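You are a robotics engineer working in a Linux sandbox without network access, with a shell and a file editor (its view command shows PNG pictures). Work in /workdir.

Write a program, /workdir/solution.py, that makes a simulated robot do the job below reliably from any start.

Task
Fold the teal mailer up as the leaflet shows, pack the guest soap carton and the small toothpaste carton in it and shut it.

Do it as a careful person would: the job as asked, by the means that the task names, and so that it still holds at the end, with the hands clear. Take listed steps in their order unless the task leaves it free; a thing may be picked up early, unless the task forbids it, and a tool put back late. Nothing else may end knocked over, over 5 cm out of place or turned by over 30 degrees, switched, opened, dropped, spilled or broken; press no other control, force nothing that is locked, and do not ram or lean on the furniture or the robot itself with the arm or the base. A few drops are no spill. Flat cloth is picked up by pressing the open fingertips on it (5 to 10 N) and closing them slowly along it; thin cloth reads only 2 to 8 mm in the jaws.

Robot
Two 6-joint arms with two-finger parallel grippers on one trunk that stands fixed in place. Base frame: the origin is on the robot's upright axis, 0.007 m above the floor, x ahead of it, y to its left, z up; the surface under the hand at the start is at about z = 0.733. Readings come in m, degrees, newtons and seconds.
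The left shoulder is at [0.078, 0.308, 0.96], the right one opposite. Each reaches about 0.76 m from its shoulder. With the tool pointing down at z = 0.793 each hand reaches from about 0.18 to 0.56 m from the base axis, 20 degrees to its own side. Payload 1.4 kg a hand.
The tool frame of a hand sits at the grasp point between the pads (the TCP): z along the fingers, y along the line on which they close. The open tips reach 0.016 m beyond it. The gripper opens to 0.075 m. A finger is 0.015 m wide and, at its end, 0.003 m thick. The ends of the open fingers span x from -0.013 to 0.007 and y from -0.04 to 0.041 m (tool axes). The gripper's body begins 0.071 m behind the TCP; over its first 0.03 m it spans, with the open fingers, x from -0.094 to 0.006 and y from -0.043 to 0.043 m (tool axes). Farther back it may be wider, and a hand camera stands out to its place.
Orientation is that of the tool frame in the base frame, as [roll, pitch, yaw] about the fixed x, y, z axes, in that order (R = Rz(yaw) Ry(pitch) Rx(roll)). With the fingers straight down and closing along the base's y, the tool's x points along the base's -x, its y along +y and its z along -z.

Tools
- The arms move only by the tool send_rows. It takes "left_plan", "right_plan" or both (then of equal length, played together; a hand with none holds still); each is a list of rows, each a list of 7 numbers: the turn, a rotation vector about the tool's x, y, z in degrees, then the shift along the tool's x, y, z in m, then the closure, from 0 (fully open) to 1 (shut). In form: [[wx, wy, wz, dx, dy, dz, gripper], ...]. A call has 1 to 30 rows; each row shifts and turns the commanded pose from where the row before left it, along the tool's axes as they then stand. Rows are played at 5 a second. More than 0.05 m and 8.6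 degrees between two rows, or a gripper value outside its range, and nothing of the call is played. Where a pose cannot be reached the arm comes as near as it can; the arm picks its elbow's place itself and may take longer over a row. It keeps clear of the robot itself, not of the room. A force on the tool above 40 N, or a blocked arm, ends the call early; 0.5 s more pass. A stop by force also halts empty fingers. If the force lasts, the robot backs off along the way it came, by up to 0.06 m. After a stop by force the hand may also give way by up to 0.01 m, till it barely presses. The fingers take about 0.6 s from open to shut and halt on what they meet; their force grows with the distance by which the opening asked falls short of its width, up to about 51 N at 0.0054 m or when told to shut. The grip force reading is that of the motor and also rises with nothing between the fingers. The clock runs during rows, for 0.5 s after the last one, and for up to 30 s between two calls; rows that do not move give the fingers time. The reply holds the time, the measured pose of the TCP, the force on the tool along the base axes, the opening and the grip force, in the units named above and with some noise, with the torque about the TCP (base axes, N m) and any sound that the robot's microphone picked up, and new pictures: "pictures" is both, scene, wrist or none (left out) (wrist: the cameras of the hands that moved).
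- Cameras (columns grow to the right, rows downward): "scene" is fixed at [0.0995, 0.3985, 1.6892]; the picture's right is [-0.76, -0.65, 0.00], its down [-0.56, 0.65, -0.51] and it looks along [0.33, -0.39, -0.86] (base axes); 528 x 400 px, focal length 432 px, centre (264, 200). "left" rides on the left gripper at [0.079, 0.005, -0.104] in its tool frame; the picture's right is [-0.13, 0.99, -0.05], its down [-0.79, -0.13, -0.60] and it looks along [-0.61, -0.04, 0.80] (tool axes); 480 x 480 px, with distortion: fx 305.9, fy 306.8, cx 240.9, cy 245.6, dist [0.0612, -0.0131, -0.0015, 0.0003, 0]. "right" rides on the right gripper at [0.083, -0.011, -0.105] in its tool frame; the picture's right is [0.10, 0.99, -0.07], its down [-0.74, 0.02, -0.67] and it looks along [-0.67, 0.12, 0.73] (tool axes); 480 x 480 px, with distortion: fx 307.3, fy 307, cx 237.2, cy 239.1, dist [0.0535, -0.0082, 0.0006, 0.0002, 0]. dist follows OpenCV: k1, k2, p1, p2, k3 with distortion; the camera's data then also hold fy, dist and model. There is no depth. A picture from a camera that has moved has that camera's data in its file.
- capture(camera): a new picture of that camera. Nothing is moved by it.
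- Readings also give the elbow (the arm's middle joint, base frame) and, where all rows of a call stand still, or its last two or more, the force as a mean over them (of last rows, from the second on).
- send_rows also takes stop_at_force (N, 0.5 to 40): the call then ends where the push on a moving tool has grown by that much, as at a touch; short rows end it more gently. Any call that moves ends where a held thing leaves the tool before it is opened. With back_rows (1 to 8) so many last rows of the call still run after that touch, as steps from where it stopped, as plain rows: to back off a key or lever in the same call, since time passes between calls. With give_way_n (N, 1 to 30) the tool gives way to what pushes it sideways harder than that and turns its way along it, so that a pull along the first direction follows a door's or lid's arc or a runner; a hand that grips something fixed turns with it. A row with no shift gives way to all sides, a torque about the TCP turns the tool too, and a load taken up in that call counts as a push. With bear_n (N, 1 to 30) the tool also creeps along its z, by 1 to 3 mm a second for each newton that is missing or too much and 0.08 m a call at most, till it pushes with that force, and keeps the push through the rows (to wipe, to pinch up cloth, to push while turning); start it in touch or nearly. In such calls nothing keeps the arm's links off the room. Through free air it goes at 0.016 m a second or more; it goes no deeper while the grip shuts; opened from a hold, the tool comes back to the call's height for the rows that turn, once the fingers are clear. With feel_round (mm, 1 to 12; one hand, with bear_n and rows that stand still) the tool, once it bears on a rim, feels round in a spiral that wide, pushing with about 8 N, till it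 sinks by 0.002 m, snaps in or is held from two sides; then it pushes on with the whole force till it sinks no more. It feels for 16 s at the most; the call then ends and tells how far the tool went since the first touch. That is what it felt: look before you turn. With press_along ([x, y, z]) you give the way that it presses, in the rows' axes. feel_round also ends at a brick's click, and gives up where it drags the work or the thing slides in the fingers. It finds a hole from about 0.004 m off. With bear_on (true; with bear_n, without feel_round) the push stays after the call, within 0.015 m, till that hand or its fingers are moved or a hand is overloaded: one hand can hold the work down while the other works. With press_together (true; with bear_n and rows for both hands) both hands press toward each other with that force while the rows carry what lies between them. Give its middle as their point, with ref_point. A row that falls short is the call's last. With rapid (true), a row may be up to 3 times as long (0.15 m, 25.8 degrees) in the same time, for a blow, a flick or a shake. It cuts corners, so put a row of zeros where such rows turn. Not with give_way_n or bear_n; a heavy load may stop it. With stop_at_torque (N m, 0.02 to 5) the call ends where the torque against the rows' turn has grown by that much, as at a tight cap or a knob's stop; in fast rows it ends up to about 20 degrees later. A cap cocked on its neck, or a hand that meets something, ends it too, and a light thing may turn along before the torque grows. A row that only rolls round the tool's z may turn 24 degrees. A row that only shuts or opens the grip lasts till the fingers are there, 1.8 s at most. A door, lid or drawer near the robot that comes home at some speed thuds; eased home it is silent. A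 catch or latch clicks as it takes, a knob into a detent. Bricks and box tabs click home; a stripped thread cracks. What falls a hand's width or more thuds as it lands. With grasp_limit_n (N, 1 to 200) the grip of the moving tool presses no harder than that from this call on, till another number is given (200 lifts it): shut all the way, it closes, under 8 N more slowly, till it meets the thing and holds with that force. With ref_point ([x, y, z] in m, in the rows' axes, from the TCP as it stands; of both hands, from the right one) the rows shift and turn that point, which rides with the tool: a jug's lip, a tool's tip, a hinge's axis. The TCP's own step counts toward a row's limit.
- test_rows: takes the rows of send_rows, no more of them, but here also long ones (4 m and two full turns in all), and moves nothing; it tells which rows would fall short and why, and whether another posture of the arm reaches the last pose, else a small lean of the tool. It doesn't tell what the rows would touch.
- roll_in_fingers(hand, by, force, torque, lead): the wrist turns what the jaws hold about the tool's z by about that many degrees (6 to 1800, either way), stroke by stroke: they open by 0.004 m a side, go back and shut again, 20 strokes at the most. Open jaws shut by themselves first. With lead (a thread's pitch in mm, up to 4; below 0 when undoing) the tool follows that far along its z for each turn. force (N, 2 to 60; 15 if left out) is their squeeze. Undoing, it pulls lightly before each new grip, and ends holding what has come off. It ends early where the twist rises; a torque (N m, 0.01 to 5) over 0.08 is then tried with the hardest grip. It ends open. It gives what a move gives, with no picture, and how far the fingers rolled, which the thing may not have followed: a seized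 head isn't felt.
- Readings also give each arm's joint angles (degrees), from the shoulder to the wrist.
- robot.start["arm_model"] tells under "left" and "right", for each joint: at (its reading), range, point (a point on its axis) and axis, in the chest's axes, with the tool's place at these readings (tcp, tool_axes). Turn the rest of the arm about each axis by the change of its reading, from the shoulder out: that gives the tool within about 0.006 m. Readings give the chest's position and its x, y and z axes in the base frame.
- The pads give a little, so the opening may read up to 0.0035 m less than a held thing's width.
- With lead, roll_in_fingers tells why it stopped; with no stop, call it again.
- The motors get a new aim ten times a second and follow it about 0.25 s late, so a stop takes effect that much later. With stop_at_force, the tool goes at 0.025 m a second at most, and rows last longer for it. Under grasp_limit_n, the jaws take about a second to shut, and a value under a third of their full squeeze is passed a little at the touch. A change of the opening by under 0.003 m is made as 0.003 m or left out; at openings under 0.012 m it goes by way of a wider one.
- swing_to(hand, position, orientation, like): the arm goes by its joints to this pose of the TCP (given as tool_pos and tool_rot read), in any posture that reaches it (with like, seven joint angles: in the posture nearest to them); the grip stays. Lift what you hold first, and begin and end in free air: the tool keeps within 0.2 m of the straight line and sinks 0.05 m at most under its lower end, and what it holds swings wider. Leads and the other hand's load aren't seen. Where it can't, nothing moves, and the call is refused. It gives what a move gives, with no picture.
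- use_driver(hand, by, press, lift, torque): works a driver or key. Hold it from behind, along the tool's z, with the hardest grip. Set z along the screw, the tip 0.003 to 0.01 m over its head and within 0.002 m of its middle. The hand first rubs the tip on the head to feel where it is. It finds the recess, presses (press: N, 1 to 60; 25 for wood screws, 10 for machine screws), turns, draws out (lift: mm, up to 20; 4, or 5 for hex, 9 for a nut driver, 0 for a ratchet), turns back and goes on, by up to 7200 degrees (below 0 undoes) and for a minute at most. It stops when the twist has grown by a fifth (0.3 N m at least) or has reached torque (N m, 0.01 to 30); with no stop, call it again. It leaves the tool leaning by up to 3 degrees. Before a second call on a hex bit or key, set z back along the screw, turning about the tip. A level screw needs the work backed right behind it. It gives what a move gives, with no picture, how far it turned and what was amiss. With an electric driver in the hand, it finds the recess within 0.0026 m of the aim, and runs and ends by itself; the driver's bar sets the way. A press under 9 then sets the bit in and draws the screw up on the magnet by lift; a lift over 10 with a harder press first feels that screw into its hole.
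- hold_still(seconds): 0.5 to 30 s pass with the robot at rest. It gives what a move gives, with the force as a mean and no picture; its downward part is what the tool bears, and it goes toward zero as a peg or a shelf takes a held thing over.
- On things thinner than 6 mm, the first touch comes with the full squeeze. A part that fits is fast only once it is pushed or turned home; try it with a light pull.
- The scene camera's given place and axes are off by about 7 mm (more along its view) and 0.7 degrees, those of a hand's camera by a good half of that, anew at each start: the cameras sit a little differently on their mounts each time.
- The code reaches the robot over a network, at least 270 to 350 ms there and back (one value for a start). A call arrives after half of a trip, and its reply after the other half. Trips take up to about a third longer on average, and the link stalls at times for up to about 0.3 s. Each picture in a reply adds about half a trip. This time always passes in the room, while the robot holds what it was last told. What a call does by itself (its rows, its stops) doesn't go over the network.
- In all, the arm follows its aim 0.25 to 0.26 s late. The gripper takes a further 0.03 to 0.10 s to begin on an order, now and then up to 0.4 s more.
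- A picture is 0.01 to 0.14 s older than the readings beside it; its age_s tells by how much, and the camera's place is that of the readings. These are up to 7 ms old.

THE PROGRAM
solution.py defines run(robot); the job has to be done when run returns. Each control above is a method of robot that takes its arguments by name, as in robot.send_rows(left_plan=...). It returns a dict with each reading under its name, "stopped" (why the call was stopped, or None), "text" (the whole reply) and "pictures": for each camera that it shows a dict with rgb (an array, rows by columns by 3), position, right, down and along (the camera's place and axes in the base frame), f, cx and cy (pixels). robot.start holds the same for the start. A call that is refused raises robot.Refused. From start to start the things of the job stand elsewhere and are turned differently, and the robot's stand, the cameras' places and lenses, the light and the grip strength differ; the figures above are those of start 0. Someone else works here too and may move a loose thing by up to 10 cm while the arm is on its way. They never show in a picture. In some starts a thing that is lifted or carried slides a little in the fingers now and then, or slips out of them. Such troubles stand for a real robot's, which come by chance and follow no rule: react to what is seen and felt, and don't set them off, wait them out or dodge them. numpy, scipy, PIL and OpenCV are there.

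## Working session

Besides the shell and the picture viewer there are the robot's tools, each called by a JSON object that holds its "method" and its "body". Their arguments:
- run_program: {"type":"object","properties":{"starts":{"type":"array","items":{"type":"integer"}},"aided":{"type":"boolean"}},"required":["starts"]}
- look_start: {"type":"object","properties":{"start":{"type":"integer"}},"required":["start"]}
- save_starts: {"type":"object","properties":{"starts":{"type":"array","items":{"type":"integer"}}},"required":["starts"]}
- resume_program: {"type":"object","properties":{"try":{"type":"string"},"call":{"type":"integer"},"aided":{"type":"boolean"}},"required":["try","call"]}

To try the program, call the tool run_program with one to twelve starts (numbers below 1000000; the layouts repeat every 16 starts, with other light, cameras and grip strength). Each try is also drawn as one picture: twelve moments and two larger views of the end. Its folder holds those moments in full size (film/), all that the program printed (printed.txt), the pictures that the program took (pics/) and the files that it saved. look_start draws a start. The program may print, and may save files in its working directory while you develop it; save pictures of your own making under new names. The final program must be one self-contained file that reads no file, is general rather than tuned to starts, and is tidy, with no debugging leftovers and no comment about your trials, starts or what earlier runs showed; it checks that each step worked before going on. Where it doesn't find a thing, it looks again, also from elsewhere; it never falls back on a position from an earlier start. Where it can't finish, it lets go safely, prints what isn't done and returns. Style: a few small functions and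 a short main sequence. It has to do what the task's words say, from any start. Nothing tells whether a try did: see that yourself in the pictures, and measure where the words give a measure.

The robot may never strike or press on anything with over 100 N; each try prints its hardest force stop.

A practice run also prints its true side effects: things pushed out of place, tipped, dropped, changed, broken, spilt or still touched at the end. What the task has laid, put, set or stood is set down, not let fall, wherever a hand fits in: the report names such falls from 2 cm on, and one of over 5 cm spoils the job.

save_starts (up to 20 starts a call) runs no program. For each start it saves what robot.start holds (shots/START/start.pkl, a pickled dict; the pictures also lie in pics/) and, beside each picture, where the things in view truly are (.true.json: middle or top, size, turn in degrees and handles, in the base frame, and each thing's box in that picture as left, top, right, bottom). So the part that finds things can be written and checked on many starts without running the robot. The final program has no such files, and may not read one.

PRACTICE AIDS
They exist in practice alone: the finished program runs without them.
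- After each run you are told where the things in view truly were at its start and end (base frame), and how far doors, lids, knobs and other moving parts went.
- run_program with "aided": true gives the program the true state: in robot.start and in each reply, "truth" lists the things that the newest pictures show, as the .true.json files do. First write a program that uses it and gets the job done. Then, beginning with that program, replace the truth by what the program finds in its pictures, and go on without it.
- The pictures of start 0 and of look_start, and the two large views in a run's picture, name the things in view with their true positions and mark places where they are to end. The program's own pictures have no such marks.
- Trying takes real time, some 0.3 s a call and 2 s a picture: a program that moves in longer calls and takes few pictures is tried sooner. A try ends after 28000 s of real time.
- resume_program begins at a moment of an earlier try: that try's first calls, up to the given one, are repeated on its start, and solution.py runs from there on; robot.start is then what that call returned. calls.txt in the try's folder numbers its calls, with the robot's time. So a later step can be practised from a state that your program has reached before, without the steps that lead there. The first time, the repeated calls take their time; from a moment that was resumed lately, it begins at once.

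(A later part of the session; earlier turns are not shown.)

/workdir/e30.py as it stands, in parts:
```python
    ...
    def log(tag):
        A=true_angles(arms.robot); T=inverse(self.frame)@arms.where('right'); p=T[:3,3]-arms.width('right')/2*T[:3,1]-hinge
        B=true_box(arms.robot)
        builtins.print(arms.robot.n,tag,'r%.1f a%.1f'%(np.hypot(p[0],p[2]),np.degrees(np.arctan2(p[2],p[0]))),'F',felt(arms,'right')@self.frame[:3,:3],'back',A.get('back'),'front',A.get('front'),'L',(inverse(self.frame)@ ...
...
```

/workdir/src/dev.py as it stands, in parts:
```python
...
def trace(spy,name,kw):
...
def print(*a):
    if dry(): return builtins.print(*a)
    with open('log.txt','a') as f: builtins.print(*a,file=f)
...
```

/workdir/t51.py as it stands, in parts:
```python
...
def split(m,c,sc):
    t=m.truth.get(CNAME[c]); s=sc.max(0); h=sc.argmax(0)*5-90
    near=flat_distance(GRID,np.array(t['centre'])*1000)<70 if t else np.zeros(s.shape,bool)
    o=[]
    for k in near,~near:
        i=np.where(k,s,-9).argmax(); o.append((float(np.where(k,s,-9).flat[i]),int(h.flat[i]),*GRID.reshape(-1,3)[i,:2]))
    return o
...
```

```bash
cd /workdir; cp -r src src_091; cat > ends.py <<'E'
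import sys,re,glob,numpy as np
for d in sorted(sum([glob.glob('runs/'+a) for a in sys.argv[1:]],[])):
    S={};n={}
    for l in open(d+'/trace.txt'):
        for k,v in re.findall(r'(\w+)=(-?\d+)',l): S[k]=int(v)
        w=l.split(); n[w[1]]=n.get(w[1],0)+1
    L=open(d+'/log.txt').read()
    ins=re.findall(r'inside (.*)',L)
    print(d[5:],*[f'{k}={S.get(k)}' for k in('lid','flap','wingR','wingL')],'|',*[f'{k[:9]}:{n.get(k,0)}' for k in('seat_tabs','fold_wing','tuck','scan')],'ins',len(ins),re.sub(r'[ .]+',' ',ins[-1].split(']',1)[-1]) if ins else '',*[f'{k}:{L.count(k)}' for k in('FAILED','NOT HELD','CHOOSE','SEARCH','passed its') if L.count(k)>(k=='SEARCH')])
E
python3 ends.py '089*' '091*'; grep "passed its" runs/091_start79/log.txt | cut -c1-600; grep -h "NOT HELD" runs/091*/log.txt
```

```text
089_start64 lid=91 flap=88 wingR=103 wingL=103 | seat_tabs:4 fold_wing:22 tuck:13 scan:6 ins 2  [ 0 -19 11 ] SEARCH:5
089_start65 lid=91 flap=88 wingR=104 wingL=103 | seat_tabs:4 fold_wing:22 tuck:13 scan:6 ins 2  [ 5 -20 13 ] SEARCH:2
089_start66 lid=0 flap=None wingR=None wingL=None | seat_tabs:4 fold_wing:0 tuck:0 scan:54 ins 1  [644 -60 9 ] CHOOSE:2 SEARCH:5
089_start67 lid=91 flap=88 wingR=103 wingL=103 | seat_tabs:4 fold_wing:22 tuck:13 scan:6 ins 2  [ 6 -18 11 ] SEARCH:3
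089_start68 lid=0 flap=None wingR=None wingL=None | seat_tabs:1 fold_wing:0 tuck:0 scan:6 ins 0  SEARCH:4 passed its:2
089_start69 lid=91 flap=88 wingR=103 wingL=103 | seat_tabs:12 fold_wing:24 tuck:13 scan:6 ins 3  [ 5 -20 12 ] SEARCH:4
089_start70 lid=91 flap=88 wingR=103 wingL=103 | seat_tabs:4 fold_wing:23 tuck:13 scan:6 ins 2  [ 3 -19 12 ] SEARCH:4
089_start71 lid=92 flap=88 wingR=103 wingL=103 | seat_tabs:4 fold_wing:22 tuck:13 scan:6 ins 2  [ 2 -19 11 ] SEARCH:3
089_start72 lid=91 flap=88 wingR=104 wingL=103 | seat_tabs:4 fold_wing:24 tuck:13 scan:6 ins 2  [ 8 -20 11 ] NOT HELD:1 SEARCH:3
089_start73 lid=91 flap=88 wingR=103 wingL=103 | seat_tabs:4 fold_wing:22 tuck:13 scan:6 ins 2  [ 1 -21 13 ] NOT HELD:1 SEARCH:4
091_start74 lid=91 flap=88 wingR=104 wingL=103 | seat_tabs:4 fold_wing:22 tuck:13 scan:6 ins 3  [-2 29 11 ] [ 5 -20 12 ] SEARCH:4
091_start75 lid=92 flap=88 wingR=104 wingL=103 | seat_tabs:4 fold_wing:23 tuck:13 scan:6 ins 2  [ 3 29 11 ] [ 1 -19 11 ] CHOOSE:2 SEARCH:7
091_start76 lid=92 flap=88 wingR=103 wingL=103 | seat_tabs:4 fold_wing:22 tuck:13 scan:6 ins 2  [-8 30 11 ] [ -3 -17 11 ] FAILED:1 SEARCH:5
091_start77 lid=91 flap=88 wingR=104 wingL=103 | seat_tabs:4 fold_wing:22 tuck:14 scan:6 ins 2  [ 1 31 11 ] [ 1 -17 11 ] SEARCH:3
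091_start78 lid=91 flap=88 wingR=104 wingL=103 | seat_tabs:4 fold_wing:22 tuck:13 scan:6 ins 2  [-4 29 11 ] [ 4 -17 11 ] SEARCH:5
091_start79 lid=91 flap=88 wingR=104 wingL=103 | seat_tabs:5 fold_wing:22 tuck:13 scan:6 ins 3  [ 6 31 10 ] [ -5 -20 11 ] FAILED:1 SEARCH:5 passed its:1
091_start82 lid=91 flap=88 wingR=103 wingL=103 | seat_tabs:4 fold_wing:22 tuck:13 scan:6 ins 3  [-5 29 11 ] [ 7 -22 12 ] SEARCH:5
091_start84 lid=91 flap=88 wingR=103 wingL=103 | seat_tabs:4 fold_wing:22 tuck:13 scan:6 ins 2  [-9 31 11 ] [ 3 -17 11 ] SEARCH:5
091_start90 lid=91 flap=88 wingR=103 wingL=104 | seat_tabs:4 fold_wing:22 tuck:13 scan:12 ins 3  [ 7 28 11 ] [ -4 -19 12 ] FAILED:1 NOT HELD:1 SEARCH:3
091_start91 lid=91 flap=88 wingR=103 wingL=103 | seat_tabs:4 fold_wing:22 tuck:13 scan:6 ins 2  [ 5 27 11 ] [ -2 -19 11 ] SEARCH:6
091_start94 lid=91 flap=88 wingR=103 wingL=103 | seat_tabs:4 fold_wing:22 tuck:13 scan:6 ins 2  [ 5 30 11 ] [ 3 -18 11 ] SEARCH:5
091_start95 lid=91 flap=88 wingR=103 wingL=103 | seat_tabs:4 fold_wing:22 tuck:13 scan:6 ins 2  [-0 27 10 ] [ 5 -20 11 ] CHOOSE:2 SEARCH:6
   [288] TEXT ['stops so far: 1, the hardest at 40 N', 'stopped in row 2 (left hand): the force on the tool passed its limit at 40 N (the readings are from after the stop); the commanded pose is now the measured one'] left_tool_pos=[0.4511, 0.0908, 0.785] left_tool_rot=[-179.7, 34.3, 178.8] left_force=[0.0, 1.0, 2.3] left_gripper_width=0.002 left_finger_force=56.3 left_joint angles=[31.8, 34.0, 0.0, 111.5, 4.0, 106.5, 26.1] left_elbow=[0.2021, 0.2117, 1.179]
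[322] NOT HELD soap 0.0
```

View /workdir/runs/091_start90/film.png

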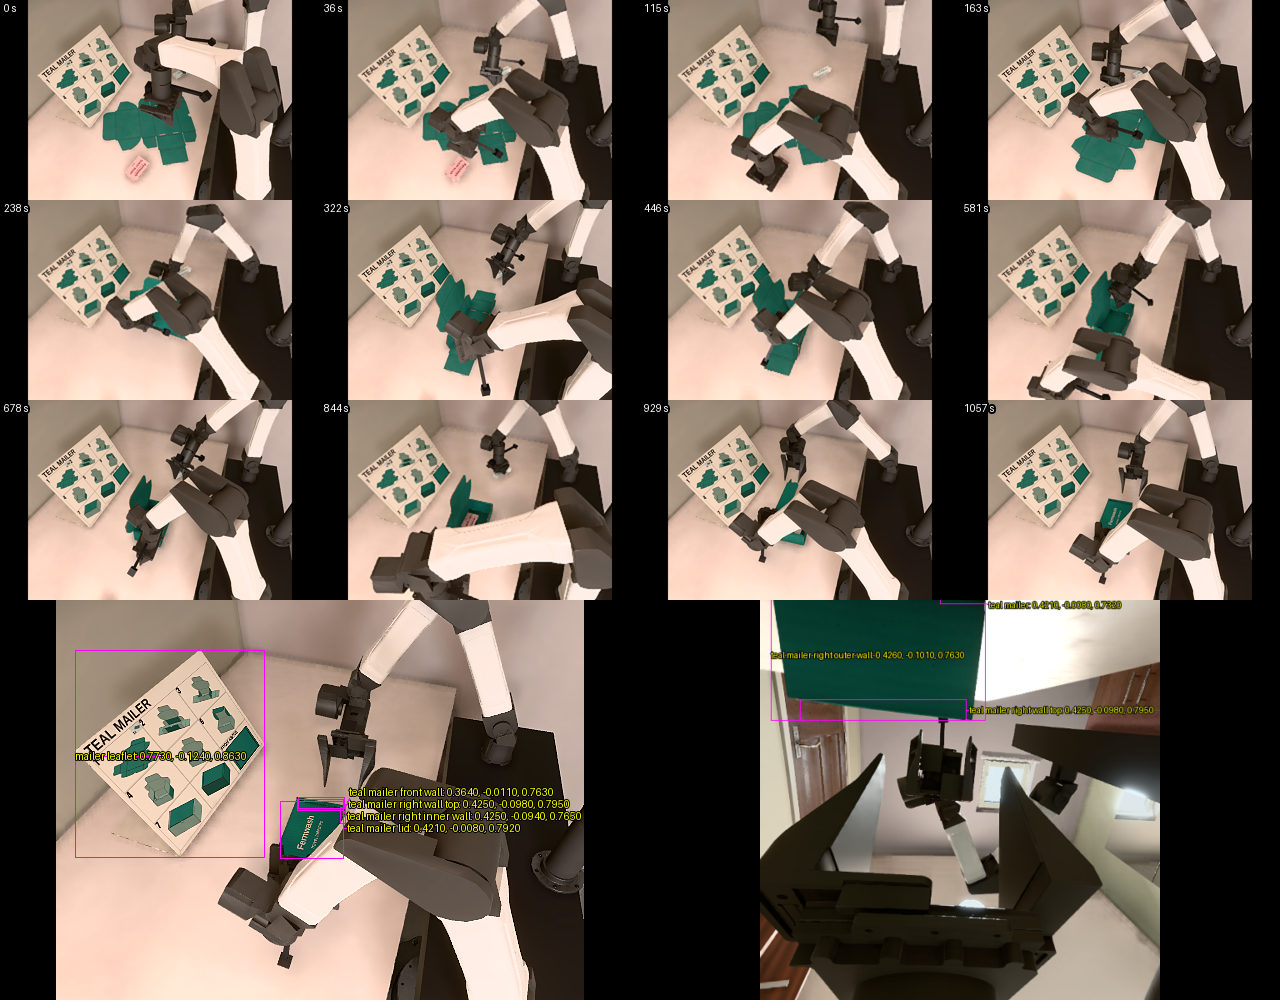

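```bash
cd /workdir && for f in $(grep -l "NOT HELD" runs/0[789]*/log.txt); do d=$(dirname $f); grep "NOT HELD" $f | while read a b; do n=${a//[\[\]]/}; echo "== $d $a $b"; awk -v n=$n '$1>=n-6 && $1<=n' $d/trace.txt | grep "[sp][xyz]=" | tail -3 | cut -c1-130; done; done 2>/dev/null | tail -42; python3 - <<'E'
import glob,re,numpy as np
for d in sorted(glob.glob('runs/0[789]*')):
    if d[5:8]<'073': continue
    S={};last={}
    try: f=open(d+'/trace.txt')
    except: continue
    for l in f:
        w=l.split(); N={k:int(v) for k,v in re.findall(r'(\w+)=(-?\d+)',l)}
        for a,b,ok in(('X','Y',('drag','carry','lay_out','centre','face_robot','slide','shove')),('sx','sy',('set_down','pack')),('px','py',('set_down','pack'))):
            if a in S and b in S:
                j=np.hypot(N.get(a,S[a])-S[a],N.get(b,S[b])-S[b])
                if j>28 and w[1] not in ok: print(d[5:],w[0],w[1],a,round(j))
        S.update(N)
E
```

```text
39 set_down l-348,29,19 F-0,0,-1 w49 sx=534 sz=758
40 set_down l-395,-1,22 F1,-1,-3 w21 sx=515 sy=274 syaw=131 sz=745
== runs/074_start14 [51] NOT HELD toothpaste 0.0
49 pick r303,21,16 F-0,1,-8 w75 px=232 py=-351
50 pick r314,10,15 F-3,2,-9 w19 px=237 py=-342
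== runs/075_start1 [58] NOT HELD toothpaste 0.0
57 pick r223,55,21 F-1,2,-4 w74 px=496 py=-185
58 pick r221,65,22 F-1,0,-4 w0 px=500 py=-171
== runs/077_start11 [45] NOT HELD soap 0.0
44 pick l-315,54,15 F1,1,-7 w74 sx=411 sy=149
45 pick l-302,66,15 F-2,-0,-4 w0 sx=404 sy=158 syaw=-140
== runs/077_start15 [328] NOT HELD soap 0.0
328 pick l-273,137,18 F0,1,-4 w0 sx=581 sy=286 syaw=167
== runs/077_start15 [334] NOT HELD soap 0.0
328 pick l-273,137,18 F0,1,-4 w0 sx=581 sy=286 syaw=167
334 pick l-280,146,18 F1,0,-3 w0 sx=589
== runs/077_start15 [340] NOT HELD soap 0.0
334 pick l-280,146,18 F1,0,-3 w0 sx=589
340 pick l-272,154,18 F0,0,-2 w0 sx=597 sy=278
== runs/077_start15 [352] NOT HELD soap 0.0
352 pick l-262,165,18 F0,0,-2 w0 sx=605 sy=270
== runs/079_start20 [45] NOT HELD soap 0.0
44 pick l-371,-33,4 F-1,-0,2 w75 sx=527 sy=234
== runs/079_start24 [45] NOT HELD soap 0.0
44 pick l-262,-16,4 F-1,-0,1 w75 sx=494 sy=323
== runs/079_start27 [45] NOT HELD soap 0.0
44 pick l-315,55,4 F-1,0,2 w75 sx=419 sy=220
== runs/079_start31 [45] NOT HELD soap 0.0
44 pick l-315,-142,5 F0,-0,1 w75 sx=620 sy=217
== runs/083_start37 [60] NOT HELD toothpaste 0.0
59 pick r307,23,20 F1,1,-11 w75 px=379 py=-338 pyaw=-174
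60 pick r309,24,1 F-0,0,5 w0 ptilt=90 px=377 py=-322 pyaw=-168 pz=762
== runs/083_start45 [312] NOT HELD soap 0.0
311 pick l-407,30,1 F-0,-0,3 w75 sx=436 sy=338
== runs/087_start62 [371] NOT HELD toothpaste 0.0
365 pack r344,-3,20 F-0,0,0 w17 px=408 py=-343 pyaw=-13
== runs/089_start72 [325] NOT HELD soap 0.8
324 pick l-409,21,4 F1,0,-1 w75 sx=500 sy=366
== runs/089_start73 [320] NOT HELD soap 0.0
319 pick l-407,41,10 F0,1,-2 w75 sx=523 sy=462 syaw=-91
== runs/091_start90 [322] NOT HELD soap 0.0
316 pack l-344,11,17 F0,0,0 w0 sx=473 sy=395 syaw=-99
073_start1 27 pick sx 86
073_start5 27 pick sx 62
073_start9 29 pick sx 81
074_start14 49 pick px 63
075_start1 57 pick px 54
077_start11 44 pick sx 59
079_start16 447 tuck X 41
079_start16 447 tuck sx 45
079_start16 447 tuck px 47
079_start16 448 press_lid X 120
079_start16 448 press_lid sx 117
079_start16 448 press_lid px 125
079_start16 449 press_lid X 34
079_start16 449 press_lid sx 30
079_start16 449 press_lid px 64
079_start16 452 watch X 191
079_start16 452 watch sx 187
079_start16 452 watch px 175
079_start20 44 pick sx 66
079_start20 275 raise_side X 67
079_start24 44 pick sx 62
079_start27 44 pick sx 82
079_start28 383 set_down X 53
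079_start28 441 break_lid px 29
079_start29 42 pick sx 80
079_start31 44 pick sx 87
080_start28 384 set_down X 56
080_start28 399 carry sx 36
080_start28 399 carry px 45
080_start28 494 press_lid px 30
080_start28 531 press_lid px 32
082_start28 461 tuck X 30
082_start28 461 tuck sx 32
082_start28 461 tuck px 31
082_start28 462 press_lid X 119
082_start28 462 press_lid sx 104
082_start28 462 press_lid px 140
082_start28 466 is_flush X 272
082_start28 466 is_flush sx 242
082_start28 466 is_flush px 287
082_start28 467 is_flush X 253
082_start28 467 is_flush sx 208
082_start28 467 is_flush px 230
083_start34 42 pick sx 58
083_start34 43 pick sx 33
083_start37 59 pick px 61
083_start45 311 pick sx 61
089_start66 355 pick sx 29
089_start72 324 pick sx 59
089_start73 319 pick sx 84
```

```bash
cd /workdir && wc -l src/* && cat src/c_6lid.py src/c_7main.py
```

```text
  242 src/a_motion.py
  449 src/b_vision.py
  125 src/c_1base.py
  151 src/c_2cartons.py
  135 src/c_3walls.py
   64 src/c_4ears.py
   83 src/c_5sides.py
  145 src/c_6lid.py
   28 src/c_7main.py
  275 src/dev.py
 1697 total

    # ------------------------------------------------------------ the lid

    def at_lid(self, hand, out, ahead, gap):
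        """A hand that points across at the upright lid, its jaws' middle so far ahead of it."""
        lid = self.eyes.panel('lid') @ pose([0, 170, 0], turn([-90, 0, 0]))
        return Stop(lid @ pose([out * SIGN[hand], -ahead, 0], fork(hand, 72)), gap=gap)

    def hold_lid(self, hand):
        self.arms.move({hand: [self.at_lid(hand, 165, 60, 60), self.at_lid(hand, 165, 0, 60)]}, speed=150, rest=2)
        self.arms.move({hand: [self.at_lid(hand, 66, 0, 60), self.at_lid(hand, 66, 0, 0)]}, rest=5)

    def at_flap(self, angle):
        """A frame on the flap's crease: like the box's, but for the flap's turn."""
        return self.eyes.panel('lid') @ pose(PANELS['flap'].hinge, turn([angle - 90, 0, 0]))

    def break_flap(self, hand):
        """Take the flap in the jaws and roll it over the crease's first stiffness."""
        def stop(angle, out, gap):
            return Stop(self.at_flap(angle) @ pose([out * SIGN[hand], 0, 26], fork(hand, 80)), gap=gap)

        self.arms.move({hand: [self.at([170 * SIGN[hand], -10, 190], fork(hand, 60), gap=50), stop(0, 130, 50)]}, speed=150)
        self.arms.move({hand: [stop(0, 52, 50), stop(0, 52, 0)]}, rest=5)
        self.arms.move({hand: [stop(angle, 52, 0) for angle in (18, 36, 54, 72)]}, rest=5)
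        self.arms.move({hand: [stop(58, 52, 0), stop(42, 52, 0), stop(42, 52, 30), stop(42, 105, 30)]})

    def fold_flap(self, hand):
        """Push the flap down with one finger, and squeeze it on the lid; it springs back to a right angle."""
        def stop(angle, radius, gap, force=0, out=10):
            flap, lid = self.at_flap(angle), self.at_flap(0)[:3, :3]
            middle = apply(flap, [out * SIGN[hand], 3, radius]) + lid[:, 1] * gap / 2
            return Stop(pose(middle, lid @ fork(hand, 50 - angle / 12)), -force * self.at_flap(angle - 15)[:3, 1], gap)

        self.arms.move({hand: [stop(25, 58, 62, out=95), stop(25, 46, 62)]})
        self.arms.move({hand: [stop(45, 41, 62, 1), stop(65, 41, 62, 3), stop(85, 41, 62, 3), stop(105, 41, 62, 3),
                               stop(122, 41, 54, 2), stop(133, 41, 42, 2)]}, speed=30, rest=8)
        self.arms.move({hand: [stop(100, 43, 62), stop(60, 50, 62), stop(45, 55, 62, out=150)]}, speed=60)
        self.eyes.expect('flap', 76, 5)

    def fold_wing(self, hand):
        """Push the wing round with one finger, and squeeze it flat on the lid; it springs back to over a right angle."""
        arms, eyes, holder, flat = self.arms, self.eyes, OTHER[hand], 1 - UP
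        for nearer in 0, 4, 8:
            arms.move({hand: [self.at_lid(hand, 165, 0, 60)]}, rest=2)
            eyes.loosen(5, 2)
            eyes.look(hand, 'scene')
            arms.move({hand: [self.at_lid(hand, out, ahead, 0) for out, ahead in ((160, -25), (122, -20), (122, 5))]}, speed=50)
            force, slack = 3 * eyes.panel('lid')[:3, 2], arms.lag(holder)
            for out, ahead, gap in ROUND_WING:
                goal = pose(5 * UP + (slack - arms.lag(holder)) * flat) @ self.at_lid(hand, out, ahead - nearer - gap / 2, gap).pose
                arms.move({hand: [Stop(goal, force, gap)], holder: [Stop(arms.goal[holder], -.7 * force)]}, speed=50)
                force = np.clip(force + arms.lag(hand) * flat / 5, -6, 6)
            arms.move({hand: [self.at_lid(hand, 50, 2, 0)], holder: [Stop(arms.goal[holder])]}, rest=12)
            if 3.5 < arms.width(hand) < 11:
                eyes.expect('wing' + SIDE[hand], 173, 2)
                return
            arms.move({hand: [self.at_lid(hand, 55, 2, 60)]})
            eyes.expect('wing' + SIDE[hand], 30, 15)
        raise Trouble(f'the {hand} wing does not fold')

    def break_lid(self):
        """Roll the lid forward with both hands, which hold the wings; then let the wings go."""
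        for angle in 15, 30, 45, 58, 45, 31:
            self.eyes.expect('lid', angle, 5)
            self.arms.move({h: [self.at_lid(h, 50, 2, 0)] for h in HANDS}, rest=12 * (angle > 50))
        self.arms.move({h: [self.at_lid(h, *spot) for spot in ((51, 3, 14), (65, 4, 16), (70, 9, 40), (78, 12, 58), (120, 12, 60))]
                        for h in HANDS}, speed=30)
        for side in '+-':
            self.eyes.expect('wing' + side, 102, 5)

    def tuck(self):
        """Lower the lid with one finger, while the other leads the flap in behind the front wall. Tells whether it is down."""
        arms, eyes = self.arms, self.eyes

        def stop(lid, flap, radius, force, away=0):
            eyes.expect('lid', lid, 4)
            front = apply(inverse(self.frame) @ self.at_flap(flap), [5, 2, radius])
            span = apply(inverse(self.frame) @ eyes.panel('lid'), [5, 182, -2]) - front
            rot = fork('right', 46 - lid / 6, max(np.degrees(np.arctan(span[2] / span[1])), -8))
            gap = min(np.linalg.norm(span), FULL_OPEN)
            return self.at(front - rot[:, 1] * gap / 2 + away * UP, rot, force, gap)

        hold = self.press([-86, -25, 64], blade('left', 58, 20), 14)
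        lid, flap = eyes.angle('lid'), eyes.angle('flap')
        arms.move({'left': hold, 'right': [self.at([130, -10, 185], fork('right', 40), gap=72), stop(lid, flap, 45, 0 * UP, 25)]})
        for key in ((lid, flap, 45, [0, 0, -1]), (30, 84, 45, [0, 2, -2]), (37, 99, 45, [0, 2, -2]), (45, 114, 45, [0, 2, -2]), (55, 114, 45, [0, 1.5, -2]),
                    (64, 113, 40, [0, 1.5, -3]), (71, 108, 30, [0, 1, -4]), (77, 70, 24, [0, 0, -4])):
            arms.move({'right': [stop(*key)]}, speed=30, rest=2)
        down = (inverse(self.frame) @ arms.where('right'))[2, 3] < 88
        if not down:
            arms.move({'right': [stop(lid, flap, 45, 0 * UP, 25)]}, speed=40)
        arms.move({'left': [hold[1], hold[0], self.at([-190, -60, 120], aim(35, 35), gap=60)]})
        if down:
            arms.move({'right': [stop(83, 30, 20, -4 * UP)]}, speed=30, rest=10)
            arms.move({'right': [stop(82, 5, 26, 0 * UP), stop(82, 5, 26, 0 * UP, 50)]}, speed=40)
        return down

    def press_lid(self):
        spot, rot = np.array([0, -35, 66]), blade('right', 30)
        self.arms.move({'right': [self.at(spot + 60 * UP, rot, gap=0), *self.press(spot, rot, 10)]}, speed=60, rest=25)
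        self.arms.move({'right': [self.at(spot, rot), self.at(spot + 45 * UP, rot)]}, speed=30)

    def is_flush(self):
        """Sight along the top of the mailer from both sides: it has to be level, with nothing standing out."""
        self.arms.move({h: [self.at([150 * s, -40, 115], fork(h, 40)), self.at([115 * s, -40, 97], fork(h, 68), gap=FULL_OPEN)]
                        for h, s in SIGN.items()}, rest=2)
        points = np.mgrid[:1, -40:40:25, 40:100:.5].T[:, :, 0]
        teal = [sample(view.teal, view.pixels(apply(self.frame, points))) > .5 for view in map(self.eyes.shoot, HANDS)]
        tops = (teal * points[..., 2]).max(1).mean(0)
        return tops.min() > 55 and np.ptp(tops) < 4.5

    def fold_lid(self):
        self.view()
        self.centre()
        self.hold_lid('left')
        self.break_flap('right')
        self.fold_flap('right')
        self.fold_wing('right')
        self.arms.move({'left': [self.at_lid('left', 66, 0, 40), self.at_lid('left', 160, 0, 40)]})
        self.fold_wing('left')
        self.break_lid()
        self.view()
        self.require(45, 105, 'flap')
        self.require(75, 135, 'wing+', 'wing-')

    def shut_lid(self):
        for _ in range(4):
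            if self.eyes.angle('lid') > 70 or self.tuck():
                self.press_lid()
                if self.is_flush():
                    return
            self.watch(*HANDS)
            self.eyes.gauge({'lid': (25, 40, 55, 70, 84), 'flap': (74, 74, 74, 110, 96)})
            self.see(*CAMERAS)
        raise Trouble('the lid does not stay shut')

    def give_up(self, hand):
        """Set down what a hand carries, let go and draw it back."""
        arms, T = self.arms, self.arms.goal[hand]
        if hand == self.laden:
            with suppress(Trouble):
                arms.move({hand: [Stop(pose((self.eyes.x[2] + 8 - T[2, 3]) * UP) @ T)]}, stop_at_force=10)
        T = arms.goal[hand]
        arms.move({hand: [Stop(T, gap=min(arms.width(hand) + 25, FULL_OPEN))]}, rest=3, grasp_limit_n=200)
        arms.move({hand: [Stop(pose(20 * UP) @ T @ pose(-70 * UP))]})


STEPS = (
    ('find the mailer', Job.survey),
    ('make room', Job.make_room),
    ('fold the front and back walls up', Job.fold_walls),
    ('turn the mailer to the robot', Job.face_robot),
    ('fold the ears in', Job.fold_ears),
    ('roll the side walls over', Job.fold_sides),
    ('pack the soap', lambda job: job.pack(SOAP)),
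    ('pack the toothpaste', lambda job: job.pack(TOOTHPASTE)),
    ('fold the flap and the wings', Job.fold_lid),
    ('shut the lid', Job.shut_lid),
)


def run(robot):
    job = Job(robot)
    for done, (_, step) in enumerate(STEPS):
        try:
            step(job)
        except (Trouble, robot.Refused) as trouble:
            print(f'Stopped, as {trouble}. Not done:', '; '.join(name for name, _ in STEPS[done:]))
            for hand in HANDS:
                with suppress(Trouble, robot.Refused):
                    job.give_up(hand)
            return
    print('The mailer is folded, packed and shut.')
```

```bash
cd /workdir && cat src/a_motion.py src/c_1base.py
```

```text
"""Fold the teal mailer, pack the soap and the toothpaste, and shut the lid.

Lengths are in mm and angles in degrees. A pose is a 4 x 4 matrix; a hand's pose is that of its fingertips.
The box frame sits in the middle of the mailer's floor: x to its right wall, y to its back wall, z up.
"""
import re
from collections import namedtuple
from contextlib import suppress
from itertools import product

import cv2
import numpy as np
from scipy.ndimage import map_coordinates
from scipy.optimize import least_squares
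from scipy.spatial.transform import Rotation

HANDS = ('left', 'right')
CAMERAS = ('scene', *HANDS)
SIGN = {'left': -1, 'right': 1}


class Trouble(Exception):
    """A step could not be done."""


# ---------------------------------------------------------------- geometry

def unit(v):
    v = np.asarray(v, float)
    return v / np.maximum(np.linalg.norm(v, axis=-1, keepdims=True), 1e-9)


def flat_distance(points, spot):
    return np.linalg.norm((points - spot)[..., :2], axis=-1)


def cos(a):
    return np.cos(np.radians(a))


def sin(a):
    return np.sin(np.radians(a))


def turn(rotvec):
    return cv2.Rodrigues(np.radians(np.asarray(rotvec, float)))[0]


def rotvec(rot):
    return Rotation.from_matrix(rot).as_rotvec(degrees=True)


def pose(pos=(0, 0, 0), rot=np.eye(3)):
    T = np.eye(4)
    T[:3, :3], T[:3, 3] = rot, pos
    return T


def inverse(T):
    return pose(-T[:3, 3] @ T[:3, :3], T[:3, :3].T)


def apply(T, points):
    return np.asarray(points, float) @ T[:3, :3].T + T[:3, 3]


def about(point, rot):
    return pose(point - rot @ point, rot)


def blend(A, B, t):
    return pose(A[:3, 3] + t * (B - A)[:3, 3], A[:3, :3] @ turn(t * rotvec(A[:3, :3].T @ B[:3, :3])))


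def aim(heading, lean=0, roll=0):
    """Fingers down, then leaned to point toward the heading. With no roll the camera looks that way too."""
    return turn([0, 0, heading]) @ turn([0, 180 - lean, 0]) @ turn([0, 0, roll])


def lean_of(T):
    return np.degrees(np.arcsin(-T[2, 0]))


# ---------------------------------------------------------------- arm kinematics

UPPER_ARM, FOREARM, ELBOW_BEND, WRIST_LINK = 264, 252.24, 13.76, 74
WRIST_TO_TIP, TIP_TO_TCP = np.array([45, 0, 182.3]), pose([-1, 0, -16])
JOINT_LIMITS = np.array([[-140, -86, 24, -86, -86, -116], [140, 116, 173, 86, 86, 116]])
JOINT_FRICTION = np.array([.5, 1.25, .8, .7, .8, .7])
JOINT_STIFFNESS = np.array([80, 80, 80, 10, 10, 10])
FULL_OPEN = 75
CAMERA, BODY_FRONT = (80, 0, -123), 195


def shoulder(hand):
    return np.array([60, -300 * SIGN[hand], 960])


def forward(hand, q):
    slopes = np.array([q[1], q[1] + q[2] - ELBOW_BEND, q[1] + q[2] + q[3]])
    links = np.array([UPPER_ARM, FOREARM, WRIST_LINK])
    out, up = 20 + links @ sin(slopes), links @ cos(slopes)
    rot = turn([0, 0, q[0]]) @ turn([0, slopes[2], 0]) @ turn([q[4], 0, 0]) @ turn([0, 0, q[5]])
    return pose(shoulder(hand) + [out * cos(q[0]), out * sin(q[0]), up] + rot @ WRIST_TO_TIP, rot)


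def joints(hand, T):
    """The joint angles for a pose, and how many degrees are left to the nearest limit."""
    wrist = T[:3, 3] - T[:3, :3] @ WRIST_TO_TIP - shoulder(hand)
    yaw = np.arctan2(wrist[1], wrist[0])
    M = turn([0, 0, -np.degrees(yaw)]) @ T[:3, :3]
    pitch = np.arctan2(M[0, 2], M[2, 2]) % (2 * np.pi)
    out, up = np.hypot(*wrist[:2]) - 20 - WRIST_LINK * np.sin(pitch), wrist[2] - WRIST_LINK * np.cos(pitch)
    span = np.hypot(out, up)
    bend = np.arccos(np.clip((span ** 2 - UPPER_ARM ** 2 - FOREARM ** 2) / (2 * UPPER_ARM * FOREARM), -1, 1))
    lift = np.arctan2(out, up) - np.arctan2(FOREARM * np.sin(bend), UPPER_ARM + FOREARM * np.cos(bend))
    elbow = bend + np.radians(ELBOW_BEND)
    q = np.degrees([yaw, lift, elbow, pitch - lift - elbow, -np.arcsin(np.clip(M[1, 2], -1, 1)),
                    np.arctan2(M[1, 0], M[1, 1])])
    return q, min(*(q - JOINT_LIMITS[0]), *(JOINT_LIMITS[1] - q))


def levers(hand, q):
    """How far the tips go for each joint's turn, in m a radian."""
    return np.array([(forward(hand, q + d) - forward(hand, q - d))[:3, 3] for d in np.eye(6)]) / np.radians(2000)


Stop = namedtuple('Stop', 'pose force gap speed', defaults=(np.zeros(3), None, None))


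class Arms:
    """Both arms: paths of the fingertips, with the joints' offsets and friction made up for."""

    def __init__(self, robot):
        self.robot, self.reply, self.clicks, self.jolts = robot, robot.start, 0, 0
        self.offset = {h: np.zeros(6) for h in HANDS}
        self.command = {h: self.reading(h) for h in HANDS}
        self.goal = dict(self.command)
        self.gap = {h: FULL_OPEN for h in HANDS}
        self.lead = {h: np.zeros(6) for h in HANDS}
        self.force = {h: np.zeros(3) for h in HANDS}

    def reading(self, hand):
        rot = Rotation.from_euler('xyz', self.reply[hand + '_tool_rot'], degrees=True).as_matrix()
        return pose(np.array(self.reply[hand + '_tool_pos']) * 1000, rot) @ inverse(TIP_TO_TCP)

    def where(self, hand):
        return forward(hand, joints(hand, self.reading(hand))[0] + self.offset[hand])

    def lag(self, hand):
        return (self.goal[hand] - self.where(hand))[:3, 3]

    def width(self, hand):
        return self.reply[hand + '_gripper_width'] * 1000

    def now(self, hand):
        return Stop(self.goal[hand], self.force[hand], self.gap[hand])

    def correct(self, hand, offset):
        self.goal[hand] = forward(hand, joints(hand, self.goal[hand])[0] + offset - self.offset[hand])
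        self.offset[hand] = offset

    def swing(self, hand, T):
        """Set the command outright to a pose given as the motors read it."""
        tcp = T @ TIP_TO_TCP
        angles = Rotation.from_matrix(tcp[:3, :3]).as_euler('xyz', degrees=True)
        self.reply = self.robot.swing_to(hand=hand, position=(tcp[:3, 3] / 1000).tolist(), orientation=angles.tolist())
        self.begin_at(hand, T)

    def begin_at(self, hand, T):
        self.command[hand], self.lead[hand], self.force[hand] = T, np.zeros(6), np.zeros(3)
        self.goal[hand] = forward(hand, joints(hand, T)[0] + self.offset[hand])

    def within_reach(self, hand, T):
        """The pose, turned a little about the fingertips if it would take a joint past its limit."""
        q, (low, high) = joints(hand, T)[0], JOINT_LIMITS + self.offset[hand]
        if np.allclose(forward(hand, q.clip(low, high)), T, atol=1e-3):
            return T

        def miss(angles):
            error = inverse(T) @ forward(hand, angles)
            return np.r_[4 * error[:3, 3], rotvec(error[:3, :3])]

        nearest = least_squares(miss, q.clip(low, high), bounds=(low, high), ftol=1e-3)
        if np.linalg.norm(nearest.fun) > 15:
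            raise Trouble(f'a place is out of the {hand} hand\'s reach')
        return forward(hand, nearest.x)

    def step(self, hand, stop):
        """The TCP's step that takes the hand on to a stop: each joint's command leads by its friction and its load."""
        q, room = joints(hand, stop.pose)
        self.lead[hand] = np.clip(self.lead[hand] + (q - joints(hand, self.goal[hand])[0]) / .1, -1, 1)
        load = np.degrees(levers(hand, q) @ stop.force / JOINT_STIFFNESS) if stop.force.any() else 0
        command = forward(hand, q - self.offset[hand] + self.lead[hand] * JOINT_FRICTION + load)
        step = inverse(self.command[hand] @ TIP_TO_TCP) @ command @ TIP_TO_TCP
        self.goal[hand], self.command[hand], self.force[hand], self.gap[hand] = stop.pose, command, stop.force, stop.gap
        return step

    def send(self, moments, **options):
        """Play the first of some moments, each with a stop for every hand that moves. Returns those left to play."""
        plans, ends = {h + '_plan': [] for h in moments[0]}, []
        for moment in moments[:24]:
            steps = {h: self.step(h, stop) for h, stop in moment.items()}
            n = int(max(max(np.linalg.norm(rotvec(T[:3, :3])) / 8, np.linalg.norm(T[:3, 3]) / 48) for T in steps.values())) + 1
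            for hand, T in steps.items():
                spin, closure = rotvec(T[:3, :3]) / n, 1 - self.gap[hand] / FULL_OPEN
                plans[hand + '_plan'] += [np.r_[spin, T[:3, 3] @ turn(spin * k) / n / 1000, closure].round(7).tolist() for k in range(n)]
            ends.append(len(plans[hand + '_plan']))
        self.reply = self.robot.send_rows(pictures='none', **plans, **options)
        self.clicks += self.reply['text'].count('click')
        stopped = self.reply['stopped'] or ''
        if not stopped and 'short' not in self.reply['text']:
            return moments[24:]
        idle = {hand: self.now(hand) for hand in HANDS}
        for hand in HANDS:
            self.begin_at(hand, self.reading(hand))
        row = re.search(r'row (\d+)', stopped)
        left = [idle | moment for moment in moments[np.searchsorted(ends[:-1], int(row[1]) if row else ends[-1]):]]
        on_course = all(np.linalg.norm((stop.pose - self.goal[h])[:3, 3]) < 20 for h, stop in left[0].items())
        if 'passed its limit' in stopped and on_course and self.jolts < 2 and 'stop_at_force' not in options:
            self.jolts += 1
        elif 'left the tool' not in stopped:
            raise Trouble(f'a move ended early: {stopped}')
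        return left

    def move(self, paths, speed=100, rest=1, **options):
        """Lead the hands through their lists of stops together, at so many mm a second."""
        moments = [{h: self.now(h) for h in paths}]
        for i in range(max(map(len, paths.values()))):
            legs = {h: (moments[-1][h], path[min(i, len(path) - 1)]) for h, path in paths.items()}
            n = max(max(np.linalg.norm((b.pose - a.pose)[:3, 3]) * 5 / (b.speed or speed),
                        np.linalg.norm(rotvec(a.pose[:3, :3].T @ b.pose[:3, :3])) / 4 + np.linalg.norm(b.force - a.force) / 3, 1)
                    for a, b in legs.values())
            for t in np.linspace(0, 1, int(np.ceil(n)) + 1)[1:]:
                moments.append({h: Stop(self.within_reach(h, blend(a.pose, b.pose, t)), a.force + t * (b.force - a.force),
                                        a.gap if b.gap is None else a.gap + t * (b.gap - a.gap)) for h, (a, b) in legs.items()})
        moments = moments[1:] + moments[-1:] * rest
        while moments:
            moments = self.send(moments, **options)

    def squeeze(self, hand, force):
        self.move({hand: [Stop(self.goal[hand], gap=0)]}, rest=6, grasp_limit_n=force)


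# ---------------------------------------------------------------- the job

OTHER = {'left': 'right', 'right': 'left'}
SIDE = {'left': '-', 'right': '+'}
UP = np.array([0, 0, 1.])
BENCH = turn([0, 0, -90])
BLANK_MIDDLE = np.array([0, 50, 0])
BLANK_AHEAD, TRAY_AHEAD, SHOULDER_PLATE, WALL_LINE = 406, 425, 170, -22
GENTLE_GRIP = 8
LANE = {SOAP: 26, TOOTHPASTE: -22}

# Where the hands first look at the blank from: out to the side, ahead, height, heading, lean and roll.
SURVEY = [(190, -50, 160, 20, 0, 0), (170, 0, 90, 70, 20, 0), (150, -20, 70, 90, 30, 80)]

# Where the left hand looks over the bench from (the right one mirrors it): x, y, heading, lean and sideways tilt.
LOOKOUTS = [(430, 170, 90, -15, -20), (280, 170, 45, 15, 0), (280, 320, 45, 15, 0), (380, 400, 45, 30, 0), (280, 400, 45, 0, 20)]

# The way of the jaws at a side wall: x and z of the inner fingertip, the hand's lean and the gap.
ROLL_OVER = [(65, 113, 33, 0), (53, 100, 20, 36), (47, 85, 10, 68), (44, 67, 6, 68), (44, 49, 2, 63),
             (49, 32, 0, 52), (59, 22, 0, 39), (68, 20, 0, 28)]

# The way of the front fingertip round a wing: out from the lid's middle, ahead of the lid, and the gap.
ROUND_WING = [(118, 17, 26), (113, 25, 42), (106, 30, 54), (98, 33, 62), (88, 34, 66), (77, 35, 66), (65, 33, 62), (55, 22, 40)]


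def blade(hand, lean, tilt=0):
    """Pointing across from the hand's own side, one finger over the other, the camera toward the robot."""
    return turn([tilt, 0, 0]) @ aim(90 + 90 * SIGN[hand], lean, 90 * SIGN[hand])


def fork(hand, lean, tilt=0):
    """Pointing across from the hand's own side, the fingers side by side, the camera under the hand."""
    return turn([tilt, 0, 0]) @ aim(90 + 90 * SIGN[hand], lean)


def arc(radius, angle):
    return radius * np.array([cos(angle), 0, sin(angle)])


class Job:
    def __init__(self, robot):
        self.arms = Arms(robot)
        self.eyes = Tracker(self.arms)
        self.ahead, self.bare, self.laden, self.cartons = None, None, None, {}

    @property
    def frame(self):
        """The box frame, turned by quarters so that x points to the robot's right."""
        return self.eyes.box @ pose(rot=turn([0, 0, -90 * round(self.eyes.x[5] / 90 + 1)]))

    def at(self, point, rot, force=(0, 0, 0), gap=None, speed=None):
        frame = self.frame
        return Stop(frame @ pose(point, rot), frame[:3, :3] @ force, gap, speed)

    def press(self, point, rot, force):
        return [self.at(point + 25 * UP, rot, gap=0), self.at(point - 2 * UP, rot, speed=40), self.at(point, rot, -force * UP)]

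    def stand_back(self, *hands):
        self.arms.move({h: [Stop(pose([325, -390 * SIGN[h], 930], aim(0)))] for h in hands}, speed=200, rest=2)

    def see(self, *cameras):
        """Look; where the mailer is not as expected, search for it."""
        if not (self.eyes.look(*cameras) or self.eyes.look(*CAMERAS)):
            self.eyes.search(130, 45, *CAMERAS)
            if not self.eyes.look(*CAMERAS):
                raise Trouble('the mailer is not to be seen as it should be')

    def watch(self, *hands):
        """Bring hands to where their cameras have the whole mailer in view."""
        middle = pose([max(self.eyes.x[0], 380), 0, self.eyes.x[2]], BENCH)
        self.arms.move({h: [Stop(middle @ pose([190 * SIGN[h], -60, 120], aim(90 + 55 * SIGN[h], 35)), gap=60)] for h in hands},
                       speed=150, rest=2)
        self.eyes.loosen(6, 3, 3)

    def view(self):
        self.watch(*HANDS)
        self.see(*CAMERAS)

    def require(self, low, high, *names):
        """Check that the last pictures showed these panels folded to between two angles."""
        for name in names:
            found, due = self.eyes.support(self.eyes.views, self.eyes.x, name)
            if found < .3 * due - 2 or not low < self.eyes.angle(name) < high:
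                raise Trouble(f'the {name} panel has not stayed folded')

    def survey(self):
        for hand in HANDS:
            self.arms.swing(hand, self.arms.reading(hand))
        self.stand_back(*HANDS)
        self.eyes.search(360, 180, 'scene')
        middle = pose(np.clip(self.eyes.x[:3], [380, -70, 0], [420, 70, 1000]), BENCH)
        for i, (out, ahead, height, heading, lean, roll) in enumerate(SURVEY):
            self.arms.move({h: [Stop(middle @ pose([out * s, ahead, height], aim(90 + heading * s, lean, roll * s)))]
                            for h, s in SIGN.items()}, speed=150, rest=2)
            if i == 0:
                self.eyes.search(300, 180, *CAMERAS)
            self.eyes.look(*CAMERAS)
        self.see(*CAMERAS)
        self.ahead = np.clip(apply(self.eyes.box, BLANK_MIDDLE)[0] - 20, 345, 410)

    def fold(self, hand, name, keys, force, limit=8):
        """Push a panel round its crease, as hard as it takes, and tell whether the finger got there.

        A key holds the crease's angle, the spot of the blank that is pushed, and the hand's turn.
        """
        arms, eyes, crease = self.arms, self.eyes, PANELS[name]
        angles, poses = [key[0] for key in keys], [pose(*key[1:]) for key in keys]
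        angle = angles[0]
        for _ in range(30):
            target = min(angle + 17, angles[-1])
            index, share = divmod(np.interp(target, angles, range(len(keys))) * .9999, 1)
            tips = blend(poses[int(index)], poses[int(index) + 1], share)
            eyes.expect(name, target, 5)
            panel = eyes.panel(name)
            goal = pose(apply(panel, tips[:3, 3]), (self.frame @ tips)[:3, :3])
            arms.move({hand: [Stop(goal, force * panel[:3, 2])]}, speed=60, rest=0)
            behind = arms.lag(hand) @ panel[:3, 2]
            angle = target - np.degrees(behind / np.linalg.norm(np.cross(tips[:3, 3] - crease.hinge, crease.axis)))
            force = max(force + .08 * behind, 0)
            if angle > angles[-1] - 5 or force > limit:
                break
        eyes.expect(name, angle, 5)
        return angle > angles[-1] - 20 and np.linalg.norm(arms.lag(hand)) < 20
```

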